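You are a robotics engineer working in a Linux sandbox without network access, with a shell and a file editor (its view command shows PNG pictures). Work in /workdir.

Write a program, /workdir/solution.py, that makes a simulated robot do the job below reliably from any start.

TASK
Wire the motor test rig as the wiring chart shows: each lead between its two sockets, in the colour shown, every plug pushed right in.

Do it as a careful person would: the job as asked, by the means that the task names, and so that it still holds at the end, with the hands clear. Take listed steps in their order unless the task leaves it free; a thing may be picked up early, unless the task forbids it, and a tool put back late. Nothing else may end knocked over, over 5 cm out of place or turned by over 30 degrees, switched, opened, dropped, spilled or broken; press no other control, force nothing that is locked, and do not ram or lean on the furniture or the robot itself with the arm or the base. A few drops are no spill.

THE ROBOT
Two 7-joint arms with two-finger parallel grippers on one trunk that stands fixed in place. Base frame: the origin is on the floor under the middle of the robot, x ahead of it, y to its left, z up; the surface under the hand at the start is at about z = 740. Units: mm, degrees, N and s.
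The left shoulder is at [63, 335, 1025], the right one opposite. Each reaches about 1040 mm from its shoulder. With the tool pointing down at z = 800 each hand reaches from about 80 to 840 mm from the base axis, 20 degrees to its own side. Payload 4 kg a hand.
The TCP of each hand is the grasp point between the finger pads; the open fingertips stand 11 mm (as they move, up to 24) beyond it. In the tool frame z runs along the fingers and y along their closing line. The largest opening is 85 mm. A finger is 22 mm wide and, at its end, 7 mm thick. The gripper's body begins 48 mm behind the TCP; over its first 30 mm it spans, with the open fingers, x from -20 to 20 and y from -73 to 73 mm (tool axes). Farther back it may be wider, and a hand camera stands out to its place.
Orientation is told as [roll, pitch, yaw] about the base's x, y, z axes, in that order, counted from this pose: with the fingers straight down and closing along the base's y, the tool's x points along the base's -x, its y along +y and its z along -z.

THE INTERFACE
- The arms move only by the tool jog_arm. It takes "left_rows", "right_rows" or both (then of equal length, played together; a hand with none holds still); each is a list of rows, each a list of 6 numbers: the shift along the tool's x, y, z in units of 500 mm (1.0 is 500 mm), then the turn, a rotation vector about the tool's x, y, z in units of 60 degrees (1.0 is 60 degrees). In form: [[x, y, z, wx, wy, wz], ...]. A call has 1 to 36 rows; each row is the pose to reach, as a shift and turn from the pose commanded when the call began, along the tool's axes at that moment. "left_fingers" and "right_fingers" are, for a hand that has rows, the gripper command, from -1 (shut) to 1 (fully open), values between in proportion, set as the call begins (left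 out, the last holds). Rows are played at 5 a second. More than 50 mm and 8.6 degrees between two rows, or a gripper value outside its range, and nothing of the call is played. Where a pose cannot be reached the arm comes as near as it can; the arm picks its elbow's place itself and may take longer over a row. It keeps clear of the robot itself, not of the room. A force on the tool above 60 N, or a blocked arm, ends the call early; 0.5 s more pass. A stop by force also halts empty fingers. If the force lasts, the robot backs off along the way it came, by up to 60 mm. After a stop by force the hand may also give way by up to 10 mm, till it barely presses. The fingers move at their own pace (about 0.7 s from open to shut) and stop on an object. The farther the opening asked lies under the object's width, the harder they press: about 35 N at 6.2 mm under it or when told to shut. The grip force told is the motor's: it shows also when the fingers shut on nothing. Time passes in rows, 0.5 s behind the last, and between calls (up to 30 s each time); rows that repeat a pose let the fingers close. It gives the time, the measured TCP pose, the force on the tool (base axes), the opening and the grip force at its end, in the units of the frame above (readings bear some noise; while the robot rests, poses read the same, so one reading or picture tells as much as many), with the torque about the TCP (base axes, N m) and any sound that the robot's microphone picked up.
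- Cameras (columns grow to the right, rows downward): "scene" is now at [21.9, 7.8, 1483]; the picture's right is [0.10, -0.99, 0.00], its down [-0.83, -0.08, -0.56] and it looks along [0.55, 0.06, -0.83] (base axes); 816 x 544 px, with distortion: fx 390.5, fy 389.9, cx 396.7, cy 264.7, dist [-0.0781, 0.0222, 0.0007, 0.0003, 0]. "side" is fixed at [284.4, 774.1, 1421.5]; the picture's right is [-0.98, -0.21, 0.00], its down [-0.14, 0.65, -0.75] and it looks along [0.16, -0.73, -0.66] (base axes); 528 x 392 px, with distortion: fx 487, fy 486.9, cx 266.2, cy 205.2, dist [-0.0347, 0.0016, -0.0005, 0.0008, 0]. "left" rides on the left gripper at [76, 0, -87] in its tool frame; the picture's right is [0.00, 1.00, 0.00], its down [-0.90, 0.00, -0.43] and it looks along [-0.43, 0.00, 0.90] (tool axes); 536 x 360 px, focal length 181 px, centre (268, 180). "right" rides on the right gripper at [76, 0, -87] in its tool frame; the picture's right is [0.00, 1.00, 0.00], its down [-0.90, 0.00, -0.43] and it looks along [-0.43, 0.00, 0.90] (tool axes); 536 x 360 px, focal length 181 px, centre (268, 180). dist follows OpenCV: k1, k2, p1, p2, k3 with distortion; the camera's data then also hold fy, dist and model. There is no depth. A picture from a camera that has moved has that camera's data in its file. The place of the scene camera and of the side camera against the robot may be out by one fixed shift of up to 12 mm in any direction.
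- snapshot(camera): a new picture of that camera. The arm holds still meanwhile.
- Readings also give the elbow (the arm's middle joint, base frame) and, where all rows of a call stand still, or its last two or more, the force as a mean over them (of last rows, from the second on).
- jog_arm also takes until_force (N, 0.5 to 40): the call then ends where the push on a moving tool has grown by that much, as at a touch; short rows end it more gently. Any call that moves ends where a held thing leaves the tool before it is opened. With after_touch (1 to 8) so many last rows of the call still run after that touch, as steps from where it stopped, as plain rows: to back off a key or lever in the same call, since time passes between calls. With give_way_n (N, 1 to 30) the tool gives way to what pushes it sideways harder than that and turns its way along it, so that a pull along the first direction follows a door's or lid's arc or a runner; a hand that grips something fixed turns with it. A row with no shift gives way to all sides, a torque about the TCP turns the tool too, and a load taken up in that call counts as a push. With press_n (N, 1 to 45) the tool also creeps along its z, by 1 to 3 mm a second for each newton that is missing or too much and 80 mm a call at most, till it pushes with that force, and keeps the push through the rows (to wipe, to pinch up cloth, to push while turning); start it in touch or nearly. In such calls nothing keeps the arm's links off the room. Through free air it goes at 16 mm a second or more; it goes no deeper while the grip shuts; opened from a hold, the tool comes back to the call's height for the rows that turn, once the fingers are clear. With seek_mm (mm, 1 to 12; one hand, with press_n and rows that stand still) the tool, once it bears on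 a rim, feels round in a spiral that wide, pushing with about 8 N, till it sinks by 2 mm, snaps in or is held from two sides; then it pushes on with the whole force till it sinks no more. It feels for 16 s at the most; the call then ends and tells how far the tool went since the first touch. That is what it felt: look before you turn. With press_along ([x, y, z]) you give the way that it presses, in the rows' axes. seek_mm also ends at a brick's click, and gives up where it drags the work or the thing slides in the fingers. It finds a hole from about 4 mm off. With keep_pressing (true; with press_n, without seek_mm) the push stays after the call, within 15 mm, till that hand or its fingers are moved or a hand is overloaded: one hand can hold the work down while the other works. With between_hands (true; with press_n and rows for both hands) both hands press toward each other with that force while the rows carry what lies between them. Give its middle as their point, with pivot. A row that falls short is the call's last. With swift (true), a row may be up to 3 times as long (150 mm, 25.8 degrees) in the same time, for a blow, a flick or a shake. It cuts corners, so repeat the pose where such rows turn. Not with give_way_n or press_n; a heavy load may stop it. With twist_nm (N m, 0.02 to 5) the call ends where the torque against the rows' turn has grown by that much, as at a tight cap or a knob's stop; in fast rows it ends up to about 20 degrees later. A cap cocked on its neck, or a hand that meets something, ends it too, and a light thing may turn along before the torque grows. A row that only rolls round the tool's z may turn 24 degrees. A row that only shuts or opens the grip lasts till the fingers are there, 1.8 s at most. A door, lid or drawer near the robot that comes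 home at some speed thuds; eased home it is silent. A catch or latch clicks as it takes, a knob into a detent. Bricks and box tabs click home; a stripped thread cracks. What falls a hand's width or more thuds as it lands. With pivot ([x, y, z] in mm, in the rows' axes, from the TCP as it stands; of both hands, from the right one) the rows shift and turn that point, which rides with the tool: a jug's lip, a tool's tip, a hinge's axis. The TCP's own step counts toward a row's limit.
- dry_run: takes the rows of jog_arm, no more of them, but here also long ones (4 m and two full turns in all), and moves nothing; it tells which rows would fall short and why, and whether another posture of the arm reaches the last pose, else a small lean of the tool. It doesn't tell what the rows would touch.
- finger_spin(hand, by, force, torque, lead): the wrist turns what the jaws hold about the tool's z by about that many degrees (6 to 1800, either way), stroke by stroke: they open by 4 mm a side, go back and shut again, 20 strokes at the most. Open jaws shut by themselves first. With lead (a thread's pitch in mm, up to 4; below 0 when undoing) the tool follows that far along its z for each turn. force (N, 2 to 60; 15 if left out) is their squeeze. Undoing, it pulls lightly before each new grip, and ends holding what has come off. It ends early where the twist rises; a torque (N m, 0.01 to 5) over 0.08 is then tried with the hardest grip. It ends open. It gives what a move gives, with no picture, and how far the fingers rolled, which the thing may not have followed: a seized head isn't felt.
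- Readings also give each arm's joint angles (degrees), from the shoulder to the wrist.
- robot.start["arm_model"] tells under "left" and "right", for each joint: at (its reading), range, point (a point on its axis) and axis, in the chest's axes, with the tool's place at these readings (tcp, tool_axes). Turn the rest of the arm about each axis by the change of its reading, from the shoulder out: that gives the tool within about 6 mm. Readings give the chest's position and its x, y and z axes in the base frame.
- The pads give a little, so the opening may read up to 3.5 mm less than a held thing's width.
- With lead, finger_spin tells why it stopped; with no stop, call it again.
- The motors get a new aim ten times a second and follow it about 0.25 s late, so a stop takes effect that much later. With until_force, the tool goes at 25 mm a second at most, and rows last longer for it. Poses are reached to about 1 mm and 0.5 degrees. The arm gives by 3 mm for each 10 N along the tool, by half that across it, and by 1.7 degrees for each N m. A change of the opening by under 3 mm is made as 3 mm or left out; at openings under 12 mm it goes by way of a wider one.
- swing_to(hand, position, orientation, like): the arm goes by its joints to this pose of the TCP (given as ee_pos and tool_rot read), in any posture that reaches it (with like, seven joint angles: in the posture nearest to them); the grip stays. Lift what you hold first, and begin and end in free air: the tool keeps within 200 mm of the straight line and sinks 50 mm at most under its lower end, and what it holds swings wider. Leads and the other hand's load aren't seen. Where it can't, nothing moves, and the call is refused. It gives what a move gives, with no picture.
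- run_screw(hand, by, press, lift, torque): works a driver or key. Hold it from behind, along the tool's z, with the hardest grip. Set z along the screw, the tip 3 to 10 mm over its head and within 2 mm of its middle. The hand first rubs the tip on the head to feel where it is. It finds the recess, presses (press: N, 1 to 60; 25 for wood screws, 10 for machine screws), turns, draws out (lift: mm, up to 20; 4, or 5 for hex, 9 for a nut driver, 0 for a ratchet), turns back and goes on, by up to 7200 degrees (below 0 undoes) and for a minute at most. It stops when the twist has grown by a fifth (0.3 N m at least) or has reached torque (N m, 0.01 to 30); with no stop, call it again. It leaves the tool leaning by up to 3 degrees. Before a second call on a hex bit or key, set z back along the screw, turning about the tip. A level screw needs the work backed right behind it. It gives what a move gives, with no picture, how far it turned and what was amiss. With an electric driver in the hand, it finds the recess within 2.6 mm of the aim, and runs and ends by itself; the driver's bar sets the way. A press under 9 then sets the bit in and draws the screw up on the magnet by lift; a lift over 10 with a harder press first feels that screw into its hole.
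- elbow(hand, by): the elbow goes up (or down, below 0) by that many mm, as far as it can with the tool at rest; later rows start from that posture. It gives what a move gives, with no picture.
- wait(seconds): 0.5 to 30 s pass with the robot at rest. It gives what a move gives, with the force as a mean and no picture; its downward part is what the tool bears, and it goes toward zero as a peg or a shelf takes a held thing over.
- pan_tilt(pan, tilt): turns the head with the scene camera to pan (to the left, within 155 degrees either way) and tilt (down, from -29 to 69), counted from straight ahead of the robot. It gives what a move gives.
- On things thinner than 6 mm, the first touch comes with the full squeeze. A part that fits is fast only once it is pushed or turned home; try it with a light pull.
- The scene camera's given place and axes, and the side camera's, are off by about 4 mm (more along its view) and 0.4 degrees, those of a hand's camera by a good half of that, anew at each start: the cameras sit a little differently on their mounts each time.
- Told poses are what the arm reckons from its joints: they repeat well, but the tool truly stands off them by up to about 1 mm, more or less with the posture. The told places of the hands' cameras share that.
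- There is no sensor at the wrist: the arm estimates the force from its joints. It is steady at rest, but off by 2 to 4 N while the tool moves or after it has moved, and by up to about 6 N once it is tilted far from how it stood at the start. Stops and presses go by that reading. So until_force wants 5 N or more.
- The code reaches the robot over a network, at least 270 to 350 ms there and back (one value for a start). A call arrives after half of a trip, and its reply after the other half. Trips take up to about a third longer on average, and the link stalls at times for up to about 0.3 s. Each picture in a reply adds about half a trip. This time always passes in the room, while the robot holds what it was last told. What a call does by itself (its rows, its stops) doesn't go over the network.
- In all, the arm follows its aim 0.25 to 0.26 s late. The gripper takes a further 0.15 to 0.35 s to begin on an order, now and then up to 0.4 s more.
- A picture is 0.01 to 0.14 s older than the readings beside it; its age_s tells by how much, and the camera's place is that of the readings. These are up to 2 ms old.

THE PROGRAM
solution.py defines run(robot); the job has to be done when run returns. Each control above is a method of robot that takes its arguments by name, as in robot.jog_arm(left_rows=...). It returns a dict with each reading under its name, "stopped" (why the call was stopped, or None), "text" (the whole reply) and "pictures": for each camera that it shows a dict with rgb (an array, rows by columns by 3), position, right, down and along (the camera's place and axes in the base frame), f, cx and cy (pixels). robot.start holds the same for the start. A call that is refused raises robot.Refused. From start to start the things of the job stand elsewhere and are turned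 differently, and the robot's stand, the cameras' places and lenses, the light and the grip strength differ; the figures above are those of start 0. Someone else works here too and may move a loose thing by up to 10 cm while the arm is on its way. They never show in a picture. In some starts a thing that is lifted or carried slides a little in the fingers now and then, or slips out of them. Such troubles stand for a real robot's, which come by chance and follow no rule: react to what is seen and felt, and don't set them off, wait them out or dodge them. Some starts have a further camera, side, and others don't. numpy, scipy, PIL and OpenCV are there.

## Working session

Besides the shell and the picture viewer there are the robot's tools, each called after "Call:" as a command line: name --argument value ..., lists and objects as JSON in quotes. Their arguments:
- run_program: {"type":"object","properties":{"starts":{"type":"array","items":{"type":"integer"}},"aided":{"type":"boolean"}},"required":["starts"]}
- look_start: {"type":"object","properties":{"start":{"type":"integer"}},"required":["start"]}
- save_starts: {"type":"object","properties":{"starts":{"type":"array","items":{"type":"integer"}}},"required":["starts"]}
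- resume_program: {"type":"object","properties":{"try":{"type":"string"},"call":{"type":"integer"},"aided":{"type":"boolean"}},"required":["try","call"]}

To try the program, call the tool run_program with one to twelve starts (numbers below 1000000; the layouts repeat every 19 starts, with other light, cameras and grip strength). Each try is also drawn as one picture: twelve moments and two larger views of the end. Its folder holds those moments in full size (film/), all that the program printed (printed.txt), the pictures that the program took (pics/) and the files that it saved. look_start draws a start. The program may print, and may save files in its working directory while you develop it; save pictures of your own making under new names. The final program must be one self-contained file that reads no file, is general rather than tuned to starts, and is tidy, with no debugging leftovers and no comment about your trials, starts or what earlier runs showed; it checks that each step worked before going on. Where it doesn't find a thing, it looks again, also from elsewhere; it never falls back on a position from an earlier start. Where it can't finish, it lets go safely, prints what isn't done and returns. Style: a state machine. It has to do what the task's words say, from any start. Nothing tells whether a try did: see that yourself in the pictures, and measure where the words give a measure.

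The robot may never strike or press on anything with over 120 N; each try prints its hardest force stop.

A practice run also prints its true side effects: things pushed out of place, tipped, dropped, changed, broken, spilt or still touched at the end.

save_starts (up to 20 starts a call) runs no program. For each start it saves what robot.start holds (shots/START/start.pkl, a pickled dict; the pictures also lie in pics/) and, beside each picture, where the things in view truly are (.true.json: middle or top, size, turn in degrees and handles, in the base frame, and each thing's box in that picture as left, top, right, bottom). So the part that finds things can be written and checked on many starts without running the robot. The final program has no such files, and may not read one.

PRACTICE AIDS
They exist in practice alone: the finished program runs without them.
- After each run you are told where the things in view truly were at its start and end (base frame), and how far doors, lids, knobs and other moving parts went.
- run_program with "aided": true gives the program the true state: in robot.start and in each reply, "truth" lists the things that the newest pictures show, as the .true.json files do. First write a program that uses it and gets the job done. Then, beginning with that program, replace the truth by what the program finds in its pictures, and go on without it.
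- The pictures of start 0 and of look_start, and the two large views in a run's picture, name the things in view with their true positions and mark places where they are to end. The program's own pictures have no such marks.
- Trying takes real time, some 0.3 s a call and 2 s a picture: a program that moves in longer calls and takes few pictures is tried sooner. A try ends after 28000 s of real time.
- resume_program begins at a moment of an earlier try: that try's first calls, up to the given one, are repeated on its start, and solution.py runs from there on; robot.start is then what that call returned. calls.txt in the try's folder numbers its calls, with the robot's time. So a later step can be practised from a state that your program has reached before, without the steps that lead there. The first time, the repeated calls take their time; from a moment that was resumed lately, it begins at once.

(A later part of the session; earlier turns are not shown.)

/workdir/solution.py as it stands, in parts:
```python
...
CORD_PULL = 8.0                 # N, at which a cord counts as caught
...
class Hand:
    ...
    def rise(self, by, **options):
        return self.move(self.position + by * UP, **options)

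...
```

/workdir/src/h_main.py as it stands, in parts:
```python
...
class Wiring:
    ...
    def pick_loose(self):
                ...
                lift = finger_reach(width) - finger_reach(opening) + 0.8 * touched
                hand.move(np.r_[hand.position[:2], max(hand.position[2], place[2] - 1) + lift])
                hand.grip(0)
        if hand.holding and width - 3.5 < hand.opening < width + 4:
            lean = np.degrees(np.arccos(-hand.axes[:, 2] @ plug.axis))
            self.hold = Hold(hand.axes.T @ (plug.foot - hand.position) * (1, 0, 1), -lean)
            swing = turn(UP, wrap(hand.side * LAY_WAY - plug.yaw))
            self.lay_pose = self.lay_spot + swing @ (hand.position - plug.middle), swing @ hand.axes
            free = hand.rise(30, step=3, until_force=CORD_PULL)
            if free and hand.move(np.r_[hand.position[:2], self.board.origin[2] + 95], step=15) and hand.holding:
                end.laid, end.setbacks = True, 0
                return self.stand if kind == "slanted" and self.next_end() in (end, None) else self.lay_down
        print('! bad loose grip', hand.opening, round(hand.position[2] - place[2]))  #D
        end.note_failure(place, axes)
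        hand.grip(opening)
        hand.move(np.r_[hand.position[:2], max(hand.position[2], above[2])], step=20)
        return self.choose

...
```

Call:
run_program --starts '[303,314,233,229,224,207,213,23,340,341,345,349]' --aided true

```text
start 303: the program ran to its end; ended at 634 s after 285 calls; force stops 0; side effects: none; picture: runs/034_start303/film.png
truly, at the start (base frame, mm): yellow lead middle [346.0, 183.0, 748.0]; yellow plug middle [326.0, 80.0, 766.0], turned 90.0 degrees; yellow plug middle [366.0, 80.0, 766.0], turned 90.0 degrees; blue lead middle [426.0, 183.0, 748.0]; blue plug middle [406.0, 80.0, 766.0], turned 90.0 degrees; blue plug middle [446.0, 80.0, 766.0], turned 90.0 degrees; black lead middle [506.0, 183.0, 748.0]; black plug middle [486.0, 80.0, 766.0], turned 90.0 degrees; black plug middle [526.0, 80.0, 766.0], turned 90.0 degrees; red lead middle [586.0, 183.0, 748.0]; red plug middle [566.0, 80.0, 766.0], turned 90.0 degrees; red plug middle [606.0, 80.0, 766.0], turned 90.0 degrees; yellow lead middle [346.0, -372.0, 748.0]; yellow plug middle [326.0, -270.0, 766.0], turned -90.0 degrees; yellow plug middle [366.0, -270.0, 766.0], turned -90.0 degrees; blue lead middle [426.0, -373.0, 748.0]
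truly, at the end (base frame, mm): yellow lead middle [334.0, 63.0, 763.0]; yellow plug middle [385.0, 3.0, 783.0], turned 159.0 degrees; yellow plug middle [437.0, 1.0, 783.0], turned 163.0 degrees; blue lead middle [373.0, 56.0, 780.0]; blue plug middle [383.0, -41.0, 783.0], turned 113.0 degrees; blue plug middle [435.0, -43.0, 783.0], turned 118.0 degrees; black lead middle [443.0, 59.0, 769.0]; black plug middle [483.0, -45.0, 783.0], turned 118.0 degrees; black plug middle [529.0, -2.0, 783.0], turned 122.0 degrees; red lead middle [515.0, 27.0, 782.0]; red plug middle [527.0, -46.0, 782.0], turned 113.0 degrees; red plug middle [525.0, -96.0, 783.0], turned 110.0 degrees; yellow lead middle [343.0, -250.0, 769.0]; yellow plug middle [377.0, -197.0, 783.0], turned -155.0 degrees; yellow plug middle [431.0, -155.0, 783.0], turned -140.0 degrees; blue lead middle [342.0, -259.0, 769.0]
Done: every lead is wired.

start 314: the program ran to its end; ended at 645 s after 290 calls; force stops 0; side effects: none; picture: runs/034_start314/film.png
truly, at the start (base frame, mm): yellow lead middle [496.0, 283.0, 748.0]; yellow plug middle [476.0, 180.0, 766.0], turned 90.0 degrees; yellow plug middle [516.0, 180.0, 766.0], turned 90.0 degrees; blue lead middle [576.0, 283.0, 748.0]; blue plug middle [556.0, 180.0, 766.0], turned 90.0 degrees; blue plug middle [596.0, 180.0, 766.0], turned 90.0 degrees; black lead middle [656.0, 283.0, 748.0]; black plug middle [636.0, 180.0, 766.0], turned 90.0 degrees; black plug middle [676.0, 180.0, 766.0], turned 90.0 degrees; red lead middle [736.0, 283.0, 748.0]; red plug middle [716.0, 180.0, 766.0], turned 90.0 degrees; red plug middle [756.0, 180.0, 766.0], turned 90.0 degrees; yellow lead middle [496.0, -272.0,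 748.0]; yellow plug middle [476.0, -170.0, 766.0], turned -90.0 degrees; yellow plug middle [516.0, -170.0, 766.0], turned -90.0 degrees; blue lead middle [576.0, -273.0, 748.0]
truly, at the end (base frame, mm): yellow lead middle [519.0, 152.0, 764.0]; yellow plug middle [578.0, 103.0, 783.0], turned 165.0 degrees; yellow plug middle [630.0, 100.0, 783.0], turned 164.0 degrees; blue lead middle [537.0, 141.0, 779.0]; blue plug middle [575.0, 59.0, 783.0], turned 130.0 degrees; blue plug middle [627.0, 56.0, 783.0], turned 128.0 degrees; black lead middle [630.0, 152.0, 769.0]; black plug middle [675.0, 53.0, 783.0], turned 130.0 degrees; black plug middle [722.0, 95.0, 783.0], turned 148.0 degrees; red lead middle [690.0, 122.0, 783.0]; red plug middle [719.0, 51.0, 782.0], turned 122.0 degrees; red plug middle [716.0, 1.0, 783.0], turned 109.0 degrees; yellow lead middle [520.0, -138.0, 768.0]; yellow plug middle [566.0, -97.0, 783.0], turned -170.0 degrees; yellow plug middle [621.0, -56.0, 783.0], turned -136.0 degrees; blue lead middle [516.0, -145.0, 767.0]
! carry fell short A- stopped in row 12 (left hand): the force on the tool changed by as much as was asked; the commanded pose now lies on the row's line, as far along as the tool got [  7. -10.   5.]
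! unhook None [ 0.  0. -1.]
Done: every lead is wired.

start 233: the program ran to its end; ended at 623 s after 285 calls; force stops 0; side effects: none; picture: runs/034_start233/film.png
truly, at the start (base frame, mm): yellow lead middle [396.0, 383.0, 748.0]; yellow plug middle [376.0, 280.0, 766.0], turned 90.0 degrees; yellow plug middle [416.0, 280.0, 766.0], turned 90.0 degrees; blue lead middle [476.0, 383.0, 748.0]; blue plug middle [456.0, 280.0, 766.0], turned 90.0 degrees; blue plug middle [496.0, 280.0, 766.0], turned 90.0 degrees; black lead middle [556.0, 383.0, 748.0]; black plug middle [536.0, 280.0, 766.0], turned 90.0 degrees; black plug middle [576.0, 280.0, 766.0], turned 90.0 degrees; red lead middle [636.0, 383.0, 748.0]; red plug middle [616.0, 280.0, 766.0], turned 90.0 degrees; red plug middle [656.0, 280.0, 766.0], turned 90.0 degrees; yellow lead middle [396.0, -172.0, 748.0]; yellow plug middle [376.0, -70.0, 766.0], turned -90.0 degrees; yellow plug middle [416.0, -70.0, 766.0], turned -90.0 degrees; blue lead middle [476.0, -173.0, 748.0]
truly, at the end (base frame, mm): yellow lead middle [371.0, 285.0, 759.0]; yellow plug middle [397.0, 197.0, 783.0], turned 133.0 degrees; yellow plug middle [449.0, 202.0, 783.0], turned 140.0 degrees; blue lead middle [385.0, 252.0, 774.0]; blue plug middle [402.0, 153.0, 783.0], turned 119.0 degrees; blue plug middle [453.0, 159.0, 783.0], turned 119.0 degrees; black lead middle [457.0, 270.0, 767.0]; black plug middle [501.0, 164.0, 783.0], turned 120.0 degrees; black plug middle [540.0, 212.0, 783.0], turned 122.0 degrees; red lead middle [531.0, 240.0, 782.0]; red plug middle [545.0, 168.0, 783.0], turned 120.0 degrees; red plug middle [550.0, 119.0, 783.0], turned 120.0 degrees; yellow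 lead middle [392.0, -59.0, 767.0]; yellow plug middle [418.0, -2.0, 783.0], turned -152.0 degrees; yellow plug middle [465.0, 47.0, 783.0], turned -125.0 degrees; blue lead middle [391.0, -68.0, 767.0]
Done: every lead is wired.

start 229: the program ran to its end; ended at 880 s after 410 calls; force stops 0; side effects: none; picture: runs/034_start229/film.png
truly, at the start (base frame, mm): yellow lead middle [546.0, 183.0, 748.0]; yellow plug middle [526.0, 80.0, 766.0], turned 90.0 degrees; yellow plug middle [566.0, 80.0, 766.0], turned 90.0 degrees; blue lead middle [626.0, 183.0, 748.0]; blue plug middle [606.0, 80.0, 766.0], turned 90.0 degrees; blue plug middle [646.0, 80.0, 766.0], turned 90.0 degrees; black lead middle [706.0, 183.0, 748.0]; black plug middle [686.0, 80.0, 766.0], turned 90.0 degrees; black plug middle [726.0, 80.0, 766.0], turned 90.0 degrees; red lead middle [786.0, 183.0, 748.0]; red plug middle [766.0, 80.0, 766.0], turned 90.0 degrees; red plug middle [806.0, 80.0, 766.0], turned 90.0 degrees; yellow lead middle [546.0, -372.0, 748.0]; yellow plug middle [526.0, -270.0, 766.0], turned -90.0 degrees; yellow plug middle [566.0, -270.0, 766.0], turned -90.0 degrees; blue lead middle [626.0, -373.0, 748.0]
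truly, at the end (base frame, mm): yellow lead middle [531.0, 66.0, 762.0]; yellow plug middle [584.0, 7.0, 783.0], turned 158.0 degrees; yellow plug middle [636.0, 7.0, 783.0], turned 160.0 degrees; blue lead middle [569.0, 60.0, 781.0]; blue plug middle [584.0, -37.0, 783.0], turned 117.0 degrees; blue plug middle [636.0, -37.0, 783.0], turned 114.0 degrees; black lead middle [641.0, 66.0, 769.0]; black plug middle [684.0, -37.0, 783.0], turned 120.0 degrees; black plug middle [728.0, 7.0, 783.0], turned 122.0 degrees; red lead middle [708.0, 33.0, 784.0]; red plug middle [728.0, -37.0, 783.0], turned 116.0 degrees; red plug middle [728.0, -87.0, 783.0], turned 125.0 degrees; yellow lead middle [550.0, -245.0, 768.0]; yellow plug middle [584.0, -193.0, 783.0], turned -157.0 degrees; yellow plug middle [636.0, -149.0, 783.0], turned -134.0 degrees; blue lead middle [552.0, -257.0, 768.0]
! V+ endwise
! V+ slanted
! bad loose grip 12.9 27
! V+ slanted
! no stand V+ [-0.92  8.35 -0.  ] 14.9
! no stand V+ [-1.22  7.79 -0.  ] 15.1
! no stand V+ [-2.73  7.71 -0.  ] 15.2
! V+ slanted
! stood V+ 14
Done: every lead is wired.

start 224: the program ran to its end; ended at 819 s after 362 calls; force stops 0; side effects: none; picture: runs/034_start224/film.png
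truly, at the start (base frame, mm): yellow lead middle [446.0, 233.0, 748.0]; yellow plug middle [426.0, 130.0, 766.0], turned 90.0 degrees; yellow plug middle [466.0, 130.0, 766.0], turned 90.0 degrees; blue lead middle [526.0, 233.0, 748.0]; blue plug middle [506.0, 130.0, 766.0], turned 90.0 degrees; blue plug middle [546.0, 130.0, 766.0], turned 90.0 degrees; black lead middle [606.0, 233.0, 748.0]; black plug middle [586.0, 130.0, 766.0], turned 90.0 degrees; black plug middle [626.0, 130.0, 766.0], turned 90.0 degrees; red lead middle [642.0, 193.0, 755.0]; red plug middle [660.0, 106.0, 746.0], turned -120.0 degrees; red plug middle [706.0, 130.0, 766.0], turned 90.0 degrees; yellow lead middle [446.0, -322.0, 748.0]; yellow plug middle [426.0, -220.0, 766.0], turned -90.0 degrees; yellow plug middle [466.0, -220.0, 766.0], turned -90.0 degrees; blue lead middle [526.0, -323.0, 748.0]
truly, at the end (base frame, mm): yellow lead middle [440.0, 123.0, 762.0]; yellow plug middle [469.0, 41.0, 783.0], turned 144.0 degrees; yellow plug middle [521.0, 41.0, 783.0], turned 151.0 degrees; blue lead middle [450.0, 90.0, 768.0]; blue plug middle [469.0, -3.0, 783.0], turned 115.0 degrees; blue plug middle [521.0, -3.0, 783.0], turned 116.0 degrees; black lead middle [541.0, 111.0, 768.0]; black plug middle [569.0, -2.0, 783.0], turned 115.0 degrees; black plug middle [613.0, 42.0, 782.0], turned 115.0 degrees; red lead middle [656.0, 39.0, 779.0]; red plug middle [613.0, -2.0, 783.0], turned 118.0 degrees; red plug middle [614.0, -52.0, 783.0], turned 119.0 degrees; yellow lead middle [442.0, -215.0, 766.0]; yellow plug middle [470.0, -159.0, 783.0], turned -156.0 degrees; yellow plug middle [522.0, -115.0, 783.0], turned -128.0 degrees; blue lead middle [438.0, -222.0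, 765.0]
! haul BATTERY + None
! stood IN 15
! BATTERY + slanted
! stood BATTERY + 15
! top BATTERY + True 0.4
! top IN True 0.4
Done: every lead is wired.

start 207: the program ran to its end; ended at 605 s after 285 calls; force stops 0; side effects: none; picture: runs/034_start207/film.png
truly, at the start (base frame, mm): yellow lead middle [446.0, 283.0, 748.0]; yellow plug middle [426.0, 180.0, 766.0], turned 90.0 degrees; yellow plug middle [466.0, 180.0, 766.0], turned 90.0 degrees; blue lead middle [526.0, 282.0, 748.0]; blue plug middle [506.0, 180.0, 766.0], turned 90.0 degrees; blue plug middle [546.0, 180.0, 766.0], turned 90.0 degrees; black lead middle [606.0, 283.0, 748.0]; black plug middle [586.0, 180.0, 766.0], turned 90.0 degrees; black plug middle [626.0, 180.0, 766.0], turned 90.0 degrees; red lead middle [686.0, 283.0, 748.0]; red plug middle [666.0, 180.0, 766.0], turned 90.0 degrees; red plug middle [706.0, 180.0, 766.0], turned 90.0 degrees; yellow lead middle [446.0, -273.0, 748.0]; yellow plug middle [426.0, -170.0, 766.0], turned -90.0 degrees; yellow plug middle [466.0, -170.0, 766.0], turned -90.0 degrees; blue lead middle [526.0, -273.0, 748.0]
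truly, at the end (base frame, mm): yellow lead middle [418.0, 184.0, 762.0]; yellow plug middle [464.0, 117.0, 783.0], turned 151.0 degrees; yellow plug middle [516.0, 116.0, 783.0], turned 155.0 degrees; blue lead middle [454.0, 172.0, 783.0]; blue plug middle [463.0, 73.0, 783.0], turned 114.0 degrees; blue plug middle [515.0, 72.0, 783.0], turned 113.0 degrees; black lead middle [527.0, 179.0, 767.0]; black plug middle [563.0, 71.0, 783.0], turned 115.0 degrees; black plug middle [608.0, 115.0, 782.0], turned 117.0 degrees; red lead middle [596.0, 143.0, 782.0]; red plug middle [607.0, 71.0, 783.0], turned 116.0 degrees; red plug middle [606.0, 21.0, 783.0], turned 113.0 degrees; yellow lead middle [447.0, -149.0, 769.0]; yellow plug middle [461.0, -83.0, 783.0], turned -141.0 degrees; yellow plug middle [513.0, -40.0, 783.0], turned -133.0 degrees; blue lead middle [434.0, -151.0, 767.0]
Done: every lead is wired.

start 213: the program ran to its end; ended at 611 s after 286 calls; force stops 0; side effects: none; picture: runs/034_start213/film.png
truly, at the start (base frame, mm): yellow lead middle [496.0, 283.0, 748.0]; yellow plug middle [476.0, 180.0, 766.0], turned 90.0 degrees; yellow plug middle [516.0, 180.0, 766.0], turned 90.0 degrees; blue lead middle [576.0, 282.0, 748.0]; blue plug middle [556.0, 180.0, 766.0], turned 90.0 degrees; blue plug middle [596.0, 180.0, 766.0], turned 90.0 degrees; black lead middle [656.0, 283.0, 748.0]; black plug middle [636.0, 180.0, 766.0], turned 90.0 degrees; black plug middle [676.0, 180.0, 766.0], turned 90.0 degrees; red lead middle [736.0, 283.0, 748.0]; red plug middle [716.0, 180.0, 766.0], turned 90.0 degrees; red plug middle [756.0, 180.0, 766.0], turned 90.0 degrees; yellow lead middle [496.0, -273.0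, 748.0]; yellow plug middle [476.0, -170.0, 766.0], turned -90.0 degrees; yellow plug middle [516.0, -170.0, 766.0], turned -90.0 degrees; blue lead middle [576.0, -273.0, 748.0]
truly, at the end (base frame, mm): yellow lead middle [507.0, 163.0, 763.0]; yellow plug middle [563.0, 110.0, 783.0], turned 164.0 degrees; yellow plug middle [615.0, 107.0, 783.0], turned 163.0 degrees; blue lead middle [533.0, 154.0, 779.0]; blue plug middle [560.0, 66.0, 783.0], turned 123.0 degrees; blue plug middle [612.0, 63.0, 783.0], turned 127.0 degrees; black lead middle [615.0, 159.0, 769.0]; black plug middle [660.0, 60.0, 783.0], turned 129.0 degrees; black plug middle [706.0, 101.0, 783.0], turned 140.0 degrees; red lead middle [681.0, 129.0, 783.0]; red plug middle [703.0, 57.0, 783.0], turned 116.0 degrees; red plug middle [700.0, 7.0, 783.0], turned 112.0 degrees; yellow lead middle [510.0, -138.0, 768.0]; yellow plug middle [550.0, -89.0, 783.0], turned -162.0 degrees; yellow plug middle [604.0, -49.0, 783.0], turned -137.0 degrees; blue lead middle [511.0, -150.0, 769.0]
Done: every lead is wired.

start 23: the program ran to its end; ended at 643 s after 286 calls; force stops 0; side effects: none; picture: runs/034_start23/film.png
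truly, at the start (base frame, mm): yellow lead middle [496.0, 283.0, 748.0]; yellow plug middle [476.0, 180.0, 766.0], turned 90.0 degrees; yellow plug middle [516.0, 180.0, 766.0], turned 90.0 degrees; blue lead middle [576.0, 283.0, 748.0]; blue plug middle [556.0, 180.0, 766.0], turned 90.0 degrees; blue plug middle [596.0, 180.0, 766.0], turned 90.0 degrees; black lead middle [656.0, 283.0, 748.0]; black plug middle [636.0, 180.0, 766.0], turned 90.0 degrees; black plug middle [676.0, 180.0, 766.0], turned 90.0 degrees; red lead middle [736.0, 283.0, 748.0]; red plug middle [716.0, 180.0, 766.0], turned 90.0 degrees; red plug middle [756.0, 180.0, 766.0], turned 90.0 degrees; yellow lead middle [496.0, -272.0, 748.0]; yellow plug middle [476.0, -170.0, 766.0], turned -90.0 degrees; yellow plug middle [516.0, -170.0, 766.0], turned -90.0 degrees; blue lead middle [576.0, -273.0, 748.0]
truly, at the end (base frame, mm): yellow lead middle [517.0, 175.0, 769.0]; yellow plug middle [563.0, 111.0, 783.0], turned 164.0 degrees; yellow plug middle [614.0, 107.0, 783.0], turned 163.0 degrees; blue lead middle [528.0, 150.0, 772.0]; blue plug middle [560.0, 67.0, 783.0], turned 120.0 degrees; blue plug middle [612.0, 63.0, 783.0], turned 122.0 degrees; black lead middle [615.0, 160.0, 769.0]; black plug middle [660.0, 60.0, 783.0], turned 130.0 degrees; black plug middle [706.0, 101.0, 783.0], turned 139.0 degrees; red lead middle [682.0, 129.0, 784.0]; red plug middle [703.0, 57.0, 783.0], turned 114.0 degrees; red plug middle [700.0, 7.0, 783.0], turned 114.0 degrees; yellow lead middle [510.0, -137.0, 769.0]; yellow plug middle [550.0, -89.0, 783.0], turned -163.0 degrees; yellow plug middle [604.0, -49.0, 783.0], turned -139.0 degrees; blue lead middle [510.0, -148.0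, 769.0]
Done: every lead is wired.

start 340: the program ran to its end; ended at 628 s after 287 calls; force stops 0; side effects: none; picture: runs/034_start340/film.png
truly, at the start (base frame, mm): yellow lead middle [446.0, 283.0, 748.0]; yellow plug middle [426.0, 180.0, 766.0], turned 90.0 degrees; yellow plug middle [466.0, 180.0, 766.0], turned 90.0 degrees; blue lead middle [526.0, 283.0, 748.0]; blue plug middle [506.0, 180.0, 766.0], turned 90.0 degrees; blue plug middle [546.0, 180.0, 766.0], turned 90.0 degrees; black lead middle [606.0, 283.0, 748.0]; black plug middle [586.0, 180.0, 766.0], turned 90.0 degrees; black plug middle [626.0, 180.0, 766.0], turned 90.0 degrees; red lead middle [686.0, 283.0, 748.0]; red plug middle [666.0, 180.0, 766.0], turned 90.0 degrees; red plug middle [706.0, 180.0, 766.0], turned 90.0 degrees; yellow lead middle [446.0, -272.0, 748.0]; yellow plug middle [426.0, -170.0, 766.0], turned -90.0 degrees; yellow plug middle [466.0, -170.0, 766.0], turned -90.0 degrees; blue lead middle [526.0, -273.0, 748.0]
truly, at the end (base frame, mm): yellow lead middle [417.0, 183.0, 762.0]; yellow plug middle [464.0, 117.0, 783.0], turned 152.0 degrees; yellow plug middle [516.0, 116.0, 783.0], turned 156.0 degrees; blue lead middle [456.0, 172.0, 783.0]; blue plug middle [463.0, 73.0, 783.0], turned 114.0 degrees; blue plug middle [515.0, 72.0, 783.0], turned 113.0 degrees; black lead middle [528.0, 179.0, 767.0]; black plug middle [563.0, 72.0, 783.0], turned 114.0 degrees; black plug middle [608.0, 115.0, 783.0], turned 119.0 degrees; red lead middle [597.0, 144.0, 782.0]; red plug middle [607.0, 71.0, 782.0], turned 114.0 degrees; red plug middle [606.0, 21.0, 783.0], turned 114.0 degrees; yellow lead middle [445.0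, -148.0, 769.0]; yellow plug middle [461.0, -83.0, 783.0], turned -142.0 degrees; yellow plug middle [513.0, -40.0, 783.0], turned -138.0 degrees; blue lead middle [432.0, -150.0, 768.0]
Done: every lead is wired.

start 341: the program ran to its end; ended at 630 s after 285 calls; force stops 0; side effects: none; picture: runs/034_start341/film.png
truly, at the start (base frame, mm): yellow lead middle [346.0, 183.0, 748.0]; yellow plug middle [326.0, 80.0, 766.0], turned 90.0 degrees; yellow plug middle [366.0, 80.0, 766.0], turned 90.0 degrees; blue lead middle [426.0, 183.0, 748.0]; blue plug middle [406.0, 80.0, 766.0], turned 90.0 degrees; blue plug middle [446.0, 80.0, 766.0], turned 90.0 degrees; black lead middle [506.0, 183.0, 748.0]; black plug middle [486.0, 80.0, 766.0], turned 90.0 degrees; black plug middle [526.0, 80.0, 766.0], turned 90.0 degrees; red lead middle [586.0, 183.0, 748.0]; red plug middle [566.0, 80.0, 766.0], turned 90.0 degrees; red plug middle [606.0, 80.0, 766.0], turned 90.0 degrees; yellow lead middle [346.0, -372.0, 748.0]; yellow plug middle [326.0, -270.0, 766.0], turned -90.0 degrees; yellow plug middle [366.0, -270.0, 766.0], turned -90.0 degrees; blue lead middle [426.0, -373.0, 748.0]
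truly, at the end (base frame, mm): yellow lead middle [333.0, 63.0, 762.0]; yellow plug middle [385.0, 3.0, 783.0], turned 159.0 degrees; yellow plug middle [437.0, 1.0, 783.0], turned 158.0 degrees; blue lead middle [374.0, 57.0, 781.0]; blue plug middle [383.0, -41.0, 783.0], turned 113.0 degrees; blue plug middle [435.0, -43.0, 783.0], turned 113.0 degrees; black lead middle [442.0, 58.0, 770.0]; black plug middle [483.0, -45.0, 783.0], turned 119.0 degrees; black plug middle [529.0, -2.0, 782.0], turned 122.0 degrees; red lead middle [513.0, 27.0, 782.0]; red plug middle [527.0, -46.0, 783.0], turned 113.0 degrees; red plug middle [525.0, -96.0, 783.0], turned 111.0 degrees; yellow lead middle [348.0, -254.0, 768.0]; yellow plug middle [377.0, -197.0, 783.0], turned -148.0 degrees; yellow plug middle [431.0, -155.0, 783.0], turned -134.0 degrees; blue lead middle [338.0, -256.0, 767.0]
Done: every lead is wired.

start 345: the program ran to its end; ended at 647 s after 287 calls; force stops 0; side effects: none; picture: runs/034_start345/film.png
truly, at the start (base frame, mm): yellow lead middle [446.0, 333.0, 748.0]; yellow plug middle [426.0, 230.0, 766.0], turned 90.0 degrees; yellow plug middle [466.0, 230.0, 766.0], turned 90.0 degrees; blue lead middle [526.0, 332.0, 748.0]; blue plug middle [506.0, 230.0, 766.0], turned 90.0 degrees; blue plug middle [546.0, 230.0, 766.0], turned 90.0 degrees; black lead middle [606.0, 333.0, 748.0]; black plug middle [586.0, 230.0, 766.0], turned 90.0 degrees; black plug middle [626.0, 230.0, 766.0], turned 90.0 degrees; red lead middle [686.0, 333.0, 748.0]; red plug middle [666.0, 230.0, 766.0], turned 90.0 degrees; red plug middle [706.0, 230.0, 766.0], turned 90.0 degrees; yellow lead middle [446.0, -223.0,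 748.0]; yellow plug middle [426.0, -120.0, 766.0], turned -90.0 degrees; yellow plug middle [466.0, -120.0, 766.0], turned -90.0 degrees; blue lead middle [526.0, -223.0, 748.0]
truly, at the end (base frame, mm): yellow lead middle [459.0, 212.0, 770.0]; yellow plug middle [508.0, 148.0, 783.0], turned 164.0 degrees; yellow plug middle [560.0, 150.0, 783.0], turned 168.0 degrees; blue lead middle [474.0, 188.0, 773.0]; blue plug middle [510.0, 104.0, 783.0], turned 123.0 degrees; blue plug middle [562.0, 107.0, 783.0], turned 123.0 degrees; black lead middle [556.0, 204.0, 770.0]; black plug middle [610.0, 109.0, 783.0], turned 132.0 degrees; black plug middle [652.0, 155.0, 783.0], turned 138.0 degrees; red lead middle [634.0, 181.0, 776.0]; red plug middle [654.0, 111.0, 783.0], turned 119.0 degrees; red plug middle [657.0, 61.0, 783.0], turned 117.0 degrees; yellow lead middle [477.0, -98.0, 770.0]; yellow plug middle [519.0, -52.0, 783.0], turned -164.0 degrees; yellow plug middle [568.0, -5.0, 783.0], turned -128.0 degrees; blue lead middle [471.0, -103.0, 766.0]
Done: every lead is wired.

start 349: the program ran to its end; ended at 646 s after 286 calls; force stops 0; side effects: none; picture: runs/034_start349/film.png
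truly, at the start (base frame, mm): yellow lead middle [496.0, 333.0, 748.0]; yellow plug middle [476.0, 230.0, 766.0], turned 90.0 degrees; yellow plug middle [516.0, 230.0, 766.0], turned 90.0 degrees; blue lead middle [576.0, 332.0, 748.0]; blue plug middle [556.0, 230.0, 766.0], turned 90.0 degrees; blue plug middle [596.0, 230.0, 766.0], turned 90.0 degrees; black lead middle [656.0, 333.0, 748.0]; black plug middle [636.0, 230.0, 766.0], turned 90.0 degrees; black plug middle [676.0, 230.0, 766.0], turned 90.0 degrees; red lead middle [736.0, 333.0, 748.0]; red plug middle [716.0, 230.0, 766.0], turned 90.0 degrees; red plug middle [756.0, 230.0, 766.0], turned 90.0 degrees; yellow lead middle [496.0, -223.0, 748.0]; yellow plug middle [476.0, -120.0, 766.0], turned -90.0 degrees; yellow plug middle [516.0, -120.0, 766.0], turned -90.0 degrees; blue lead middle [576.0, -223.0, 748.0]
truly, at the end (base frame, mm): yellow lead middle [496.0, 226.0, 763.0]; yellow plug middle [548.0, 169.0, 783.0], turned 162.0 degrees; yellow plug middle [600.0, 164.0, 783.0], turned 162.0 degrees; blue lead middle [532.0, 220.0, 779.0]; blue plug middle [544.0, 125.0, 783.0], turned 114.0 degrees; blue plug middle [596.0, 120.0, 783.0], turned 118.0 degrees; black lead middle [604.0, 218.0, 769.0]; black plug middle [643.0, 115.0, 783.0], turned 124.0 degrees; black plug middle [691.0, 155.0, 782.0], turned 131.0 degrees; red lead middle [673.0, 184.0, 783.0]; red plug middle [687.0, 111.0, 783.0], turned 110.0 degrees; red plug middle [682.0, 61.0, 783.0], turned 110.0 degrees; yellow lead middle [496.0, -87.0, 771.0]; yellow plug middle [529.0, -30.0, 783.0], turned -151.0 degrees; yellow plug middle [585.0, 8.0, 783.0], turned -136.0 degrees; blue lead middle [490.0, -91.0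, 770.0]
Done: every lead is wired.
```

```bash
cd /workdir && a=$(grep -n "^! V+ slanted" runs/034_start229/log.txt | head -1 | cut -d: -f1); sed -n "$((a-3)),$((a+125))p" runs/034_start229/log.txt | grep -v "snapshot\|=====" | cut -c1-190
```

```text
examine [ 708.67 -338.35  746.12] 1.08 (array([ 705.86, -345.48,  745.86]), -112, 0)
grip V+ slanted 7 yaw -112 pitch -20 opening 26 crowd 0 plug [ 709. -339.  746.] -112 0
! V+ slanted
  #292 615.4 r [754.7, -444.1, 843.4] [0.1, 0.0, -90.2] F [-1.6, 1.6, 0.2] o 27.7 j7 96 {'fingers': -0.36} 
  #294 618.4 r [712.5, -328.4, 843.5] [0.3, -19.9, -112.3] F [1.3, -0.2, 0.8] o 27.7 j7 58 {'fingers': -0.39} 
  #295 622.1 r [712.6, -329.3, 783.2] [-0.2, -20.0, -111.6] F [1.2, 1.0, 1.4] o 27.7 j7 57 {'l_force': 10} 
  #296 624.7 r [713.0, -328.7, 768.6] [0.0, -20.1, -112.1] F [0.0, 1.2, 2.0] o 25.5 j7 56 {'l_force': 6} row 9 (right): the force on the tool changed by as much as w
  #297 626.8 r [714.8, -329.3, 767.1] [0.5, -20.1, -112.3] F [-1.2, -0.1, 7.2] o 25.8 j7 56 {'press_n': 8, 'e_way_n': 2} 
down [ 2.15 -0.62  1.91] True
  #298 628.2 r [714.6, -329.1, 767.1] [0.5, -20.1, -112.3] F [-1.4, -0.5, 6.3] o 25.5 j7 55  
  #299 629.9 r [716.2, -329.7, 768.4] [0.8, -20.0, -112.3] F [3.6, -0.4, 8.1] o 12.9 j7 56 {'fingers': -1.0} 
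  #300 633.1 r [713.6, -329.2, 792.6] [0.1, -19.9, -112.0] F [0.7, 1.0, -0.6] o 12.9 j7 57 {'l_force': 8.0} 
! bad loose grip 12.9 27
  #301 634.3 r [713.5, -329.1, 792.4] [0.1, -20.0, -112.0] F [0.6, 0.7, -0.3] o 25.8 j7 57 {'fingers': -0.39} 
  #302 636.1 r [713.6, -329.2, 843.5] [0.1, -19.9, -112.0] F [0.0, -0.3, 1.3] o 25.8 j7 58  
search V+
  #303 638.7 r [639.8, -224.4, 843.0] [0.0, -0.1, -90.3] F [-0.8, 0.5, 1.7] o 25.8 j7 71 {'fingers': -0.36} 
  #305 641.4 r [729.9, -224.4, 843.0] [-0.3, 0.0, -89.8] F [0.5, -0.5, 0.3] o 25.8 j7 76 {'fingers': -0.36} 
rings 2 [ 0.19 -0.16  0.    0.01]
stands V+ [0. 0.]
  #307 644.7 r [653.5, -414.8, 843.9] [-0.1, 0.0, -89.8] F [0.7, 1.1, 1.5] o 25.8 j7 90 {'fingers': -0.36} 
  #309 647.3 r [709.0, -369.3, 843.2] [0.4, 0.1, -90.3] F [-1.0, 1.0, -0.7] o 25.8 j7 86 {'fingers': -0.36} 
  #311 649.8 r [753.9, -414.9, 842.6] [-0.3, -0.2, -89.8] F [0.2, 1.3, 1.0] o 25.8 j7 93 {'fingers': -0.36} 
examine [ 708.67 -338.53  745.86] 1.18 (array([ 702.7 , -343.09,  749.11]), -137, 0)
grip V+ slanted 27 yaw -125 pitch -15 opening 28 crowd 0 plug [ 708. -338.  749.] -137 0
! V+ slanted
  #313 653.0 r [754.6, -444.7, 844.0] [0.3, 0.2, -90.1] F [0.0, 1.1, 0.9] o 25.8 j7 96 {'fingers': -0.36} 
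  #315 656.3 r [715.2, -332.2, 843.0] [-0.1, -15.3, -124.9] F [-0.2, 0.6, 1.1] o 28.9 j7 49 {'fingers': -0.34} 
  #316 659.9 r [715.8, -333.6, 782.9] [-0.1, -15.0, -125.2] F [1.1, 0.7, 1.7] o 28.9 j7 47 {'l_force': 10} 
  #317 662.5 r [715.8, -333.2, 765.2] [-0.1, -15.0, -125.2] F [0.8, -1.1, 4.1] o 28.9 j7 47 {'l_force': 6} 
down [ 0.41 -0.12  0.53] False
  #318 664.0 r [715.8, -333.2, 765.1] [-0.1, -15.0, -125.2] F [1.0, -1.0, 4.0] o 28.9 j7 47  
  #319 666.0 r [716.4, -332.8, 765.7] [0.0, -14.9, -125.2] F [1.1, 1.4, 3.8] o 12.9 j7 47 {'fingers': -1.0} 
  #320 669.2 r [715.3, -332.9, 794.2] [0.0, -14.9, -125.2] F [1.0, 2.0, 1.1] o 12.9 j7 47 {'l_force': 8.0} 
  #321 671.4 r [715.7, -332.8, 868.4] [0.0, -14.9, -125.2] F [0.1, -1.1, 0.9] o 12.9 j7 50  
stand [ 766.42 -270.06  757.29] -130 0 [-19.53  -0.    22.36] -75
  #322 675.9 r [755.3, -283.1, 823.1] [0.9, 75.6, -129.2] F [0.9, 3.3, 3.4] o 12.9 j7 109  
slanted (array([ 0.23, -1.46, -0.3 ]), -74.3) [0.15 0.5  0.  ]
  #324 678.5 r [756.1, -280.2, 802.2] [-0.4, 74.2, -130.3] F [3.0, 2.7, 2.4] o 12.9 j7 109 {'l_force': 12} 
  #325 680.9 r [756.2, -280.6, 795.6] [0.2, 74.6, -129.7] F [1.5, 1.2, 2.7] o 12.9 j7 110 {'l_force': 6} row 8 (right): the force on the tool changed by as much as w
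touch 1.7
  #326 689.4 r [755.1, -272.0, 782.2] [-1.6, 75.5, -131.1] F [1.7, 2.4, 4.1] o 12.9 j7 111 {'press_n': 10, 'seek_mm': 3} went : [-1.0, 8.8, -13.2] | row 2 (right): it sank and bears again, o
sought 14.9
! no stand V+ [-0.92  8.35 -0.  ] 14.9
  #327 691.0 r [756.0, -280.9, 823.9] [0.4, 74.1, -129.6] F [2.1, 1.9, 2.5] o 12.9 j7 107  
slanted (array([-1.27, -0.41, -0.09]), -74.4) [ 0.39  0.56 -0.  ]
  #329 693.7 r [757.8, -279.5, 802.1] [-0.6, 74.4, -130.6] F [1.3, 0.2, 2.0] o 12.9 j7 108 {'l_force': 12} 
  #330 696.1 r [757.7, -279.9, 795.5] [-0.4, 74.8, -130.3] F [1.7, 1.3, 3.8] o 12.9 j7 109 {'l_force': 6} row 8 (right): the force on the tool changed by as much as w
touch 1.9
  #331 704.5 r [756.3, -272.1, 782.1] [-1.1, 75.7, -130.8] F [1.9, 2.5, 2.6] o 12.9 j7 110 {'press_n': 10, 'seek_mm': 3} went : [-1.3, 8.0, -13.2] | row 2 (right): it sank and bears again, o
sought 15.1
! no stand V+ [-1.22  7.79 -0.  ] 15.1
  #332 706.1 r [757.0, -280.1, 824.1] [0.1, 74.2, -129.7] F [2.3, 1.5, 2.2] o 12.9 j7 105  
slanted (array([-0.58, -0.72,  0.06]), -75.1) [0.32 0.51 0.  ]
  #334 708.7 r [758.0, -280.2, 801.9] [-0.5, 75.2, -130.5] F [0.8, 1.2, 1.9] o 12.9 j7 108 {'l_force': 12} 
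  #335 711.1 r [757.9, -279.8, 795.3] [0.0, 75.5, -129.9] F [2.2, 0.8, 3.3] o 12.9 j7 108 {'l_force': 6} row 8 (right): the force on the tool changed by as much as w
touch 1.9
  #336 719.3 r [755.0, -271.9, 781.8] [0.1, 76.2, -129.7] F [2.6, 2.7, 3.3] o 12.9 j7 109 {'press_n': 10, 'seek_mm': 3} went : [-2.8, 8.0, -13.0] | row 2 (right): it sank and bears again, or
sought 15.2
! no stand V+ [-2.73  7.71 -0.  ] 15.2
  #337 721.0 r [757.4, -280.3, 824.2] [0.6, 75.0, -129.3] F [2.2, 3.5, 2.9] o 12.9 j7 105  
  #338 726.2 r [721.1, -360.6, 868.1] [5.7, 1.3, -34.2] F [-0.1, 1.9, 0.9] o 12.9 j7 134  
  #339 728.8 r [730.3, -382.1, 802.3] [-0.3, -14.6, -13.1] F [-0.2, -0.1, 0.9] o 12.9 j7 140  
  #340 732.1 r [731.4, -382.7, 766.5] [0.2, -15.1, -12.8] F [-0.7, -0.1, 2.3] o 12.9 j7 139 {'l_force': 6} row 12 (right): the force on the tool changed by as much as 
laid [ 738.42 -388.06  745.8 ] True [ 0.86 -0.3   4.11]
  #341 733.5 r [731.4, -382.4, 766.0] [0.2, -15.1, -12.8] F [-0.7, 0.9, 2.7] o 26.2 j7 138 {'fingers': -0.36} 
  #342 735.5 r [731.2, -382.6, 842.9] [0.2, -15.1, -12.8] F [0.0, 1.0, 0.0] o 26.2 j7 143  
search V+
  #343 739.5 r [683.5, -464.4, 843.3] [0.1, 0.2, -90.2] F [-2.3, 0.5, 0.4] o 27.0 j7 89 {'fingers': -0.36} 
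  #345 742.2 r [738.1, -419.0, 842.8] [0.1, -0.2, -90.1] F [0.3, -0.7, -0.7] o 26.2 j7 88 {'fingers': -0.36} 
  #347 744.7 r [752.4, -458.2, 843.5] [0.0, 0.0, -89.7] F [0.4, 0.1, 0.2] o 26.2 j7 94 {'fingers': -0.36} 
examine [ 738.42 -388.06  745.8 ] 1.07 (array([ 750.72, -381.72,  746.99]), -37, 0)
grip V+ slanted 1 yaw -37 pitch -30 opening 26 crowd 0 plug [ 745. -377.  747.] -37 0
! V+ slanted
  #349 747.3 r [755.5, -444.4, 842.9] [0.0, 0.0, -89.7] F [-1.4, 1.3, 0.4] o 27.0 j7 93 {'fingers': -0.36} 
  #351 751.3 r [733.8, -368.3, 844.0] [-0.1, -29.9, -37.5] F [1.3, 2.1, 0.6] o 26.2 j7 96 {'fingers': -0.39} 
  #352 754.9 r [733.4, -368.2, 783.3] [-0.1, -29.9, -37.0] F [1.5, 0.4, 1.3] o 26.2 j7 90 {'l_force': 10} 
  #353 757.5 r [733.9, -369.0, 767.9] [0.0, -30.2, -37.1] F [0.0, 1.3, 3.2] o 27.0 j7 87 {'l_force': 6} row 9 (right): the force on the tool changed by as much as w
  #354 759.5 r [734.0, -368.9, 767.5] [-0.1, -30.4, -37.1] F [-2.0, 1.4, 8.3] o 27.0 j7 87 {'press_n': 8, 'e_way_n': 2} 
down [ 0.52 -0.27  2.14] True
  #355 760.9 r [733.9, -368.9, 767.6] [-0.1, -30.3, -37.1] F [-1.6, 1.3, 7.3] o 27.0 j7 87  
  #356 762.5 r [733.5, -371.3, 767.7] [-0.5, -30.5, -37.0] F [-3.5, -2.5, 7.2] o 13.3 j7 87 {'fingers': -1.0} 
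  #357 765.7 r [733.9, -369.3, 794.9] [-0.1, -30.3, -37.1] F [0.9, -1.0, 1.1] o 13.3 j7 90 {'l_force': 8.0} 
  #358 767.9 r [733.5, -369.6, 867.6] [-0.1, -30.3, -37.1] F [0.8, 2.6, 0.2] o 13.3 j7 99  
stand [ 726.37 -270.11  757.29] -130 4 [-14.06   0.    32.3 ] -59
  #359 773.3 r [714.5, -290.4, 868.6] [2.9, 55.1, -122.9] F [1.7, 0.5, 1.1] o 13.3 j7 89  
  #360 775.1 r [712.6, -285.1, 828.2] [0.5, 59.6, -129.7] F [0.2, 1.3, 2.0] o 13.3 j7 93  
slanted (array([1.46, 0.25, 0.03]), -59.1) [0.41 0.5  0.  ]
  #362 777.9 r [712.3, -285.9, 805.3] [-0.4, 59.3, -130.4] F [-0.4, 2.9, 2.0] o 13.3 j7 94 {'l_force': 12} 
  #363 780.5 r [711.9, -285.3, 793.4] [0.1, 58.9, -129.9] F [1.2, 0.8, 1.5] o 13.3 j7 94 {'l_force': 6} 
touch 7.6
  #364 782.1 r [712.1, -285.4, 786.7] [0.1, 59.1, -129.9] F [1.3, 0.0, 6.1] o 13.3 j7 94 {'press_n': 10, 'e_way_n': 1} 
direct 14.2
! stood V+ 14
  #365 783.5 r [711.9, -285.4, 784.8] [0.1, 59.1, -129.9] F [0.7, -0.1, 2.3] o 26.2 j7 95 {'fingers': -0.36} 
  #366 786.1 r [695.6, -305.3, 850.0] [0.1, 59.1, -129.9] F [1.7, 1.7, 2.0] o 27.0 j7 91  
  #367 789.9 r [677.1, -345.7, 844.1] [-0.1, -0.1, -90.0] F [0.5, 1.2, -0.3] o 27.0 j7 79 {'fingers': -0.36} 
  #369 793.1 r [734.0, -282.3, 838.0] [-0.1, 0.2, -59.7] F [0.8, -0.3, 0.1] o 26.2 j7 106 {'fingers': -0.36} 
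plug [ 727.73 -270.19  757.29] [ 0.95 -0.58 -0.  ] 0.85 cord 355.0
```

```bash
cd /workdir && python - <<'E'
p='src/h_main.py'; s=open(p).read()
old="""            free = hand.rise(30, step=3, until_force=CORD_PULL)
"""
new="""            hand.rise(30, step=3, until_force=CORD_PULL)
            free = not hand.reply["stopped"]
"""
assert old in s; open(p,'w').write(s.replace(old,new))
E
./mk.sh final && python -W error -c "import solution" && awk 'length>120' solution.py; grep -c "" solution.py; grep -n "#D\|print(\|open(\|truth" solution.py; (python -m pyflakes solution.py 2>&1 | head); cp solution.py solution_v035.py; rm -rf src_v035; cp -r src src_v035; diff solution_v029.py solution.py
```

```text
1518
909:                print(f"The step '{state.__name__}' broke off: {error}")
913:        print("Not done: no plug is home in " + ", ".join(missing) if missing else "Done: every lead is wired.")
python3.13: No module named pyflakes
59a60
> CORD_PULL = 8.0                 # N, at which a cord counts as caught
1170c1171
<         """Lift the plug and bring it over its socket. If the arm doesn't get there, it goes back in the rack."""
---
>         """Lift the plug and bring it over its socket, stopping if its cord pulls."""
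1174c1175,1176
<         arrived = hand.move(hand.position + 25 * UP, np.r_[hand.position[:2], place[2]], (place, axes), step=20)
---
>         way = hand.position + 25 * UP, np.r_[hand.position[:2], place[2]], (place, axes)
>         arrived = hand.move(*way, step=20, until_force=CORD_PULL)
1180c1182,1195
<         return self.stand
---
>         return self.stand if hand.fell_short else self.unhook
> 
>     def unhook(self):
>         """Lift the cord off what holds it, such as the rack's near end. Failing that, put the plug back."""
>         hand, anchor = self.hand, self.foot_of(self.end.partner)
>         place, axes = self.over(self.board.socket(self.end.socket), CARRY_HEIGHT)
>         spot = anchor + 0.3 * CORD_LENGTH * heading(bearing(self.racks[hand][0] - anchor))
>         high = hand.within_reach(spot + 0.75 * CORD_LENGTH * UP, hand.axes)
>         hand.move(np.r_[hand.position[:2], max(hand.position[2], place[2])], np.r_[spot[:2], place[2] + 30], high,
>                   step=20, until_force=CORD_PULL)
>         arrived = hand.holding and hand.move((place, axes), step=20, until_force=CORD_PULL)
>         if not hand.holding:
>             return self.lost
>         return self.aim if arrived else self.stand
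1385c1400,1401
<             free = hand.rise(30, step=3, until_force=8)
---
>             hand.rise(30, step=3, until_force=CORD_PULL)
>             free = not hand.reply["stopped"]
1414c1430
<             hand.move(np.r_[source[:2], high], step=10, until_force=8)
---
>             hand.move(np.r_[source[:2], high], step=10, until_force=CORD_PULL)
```

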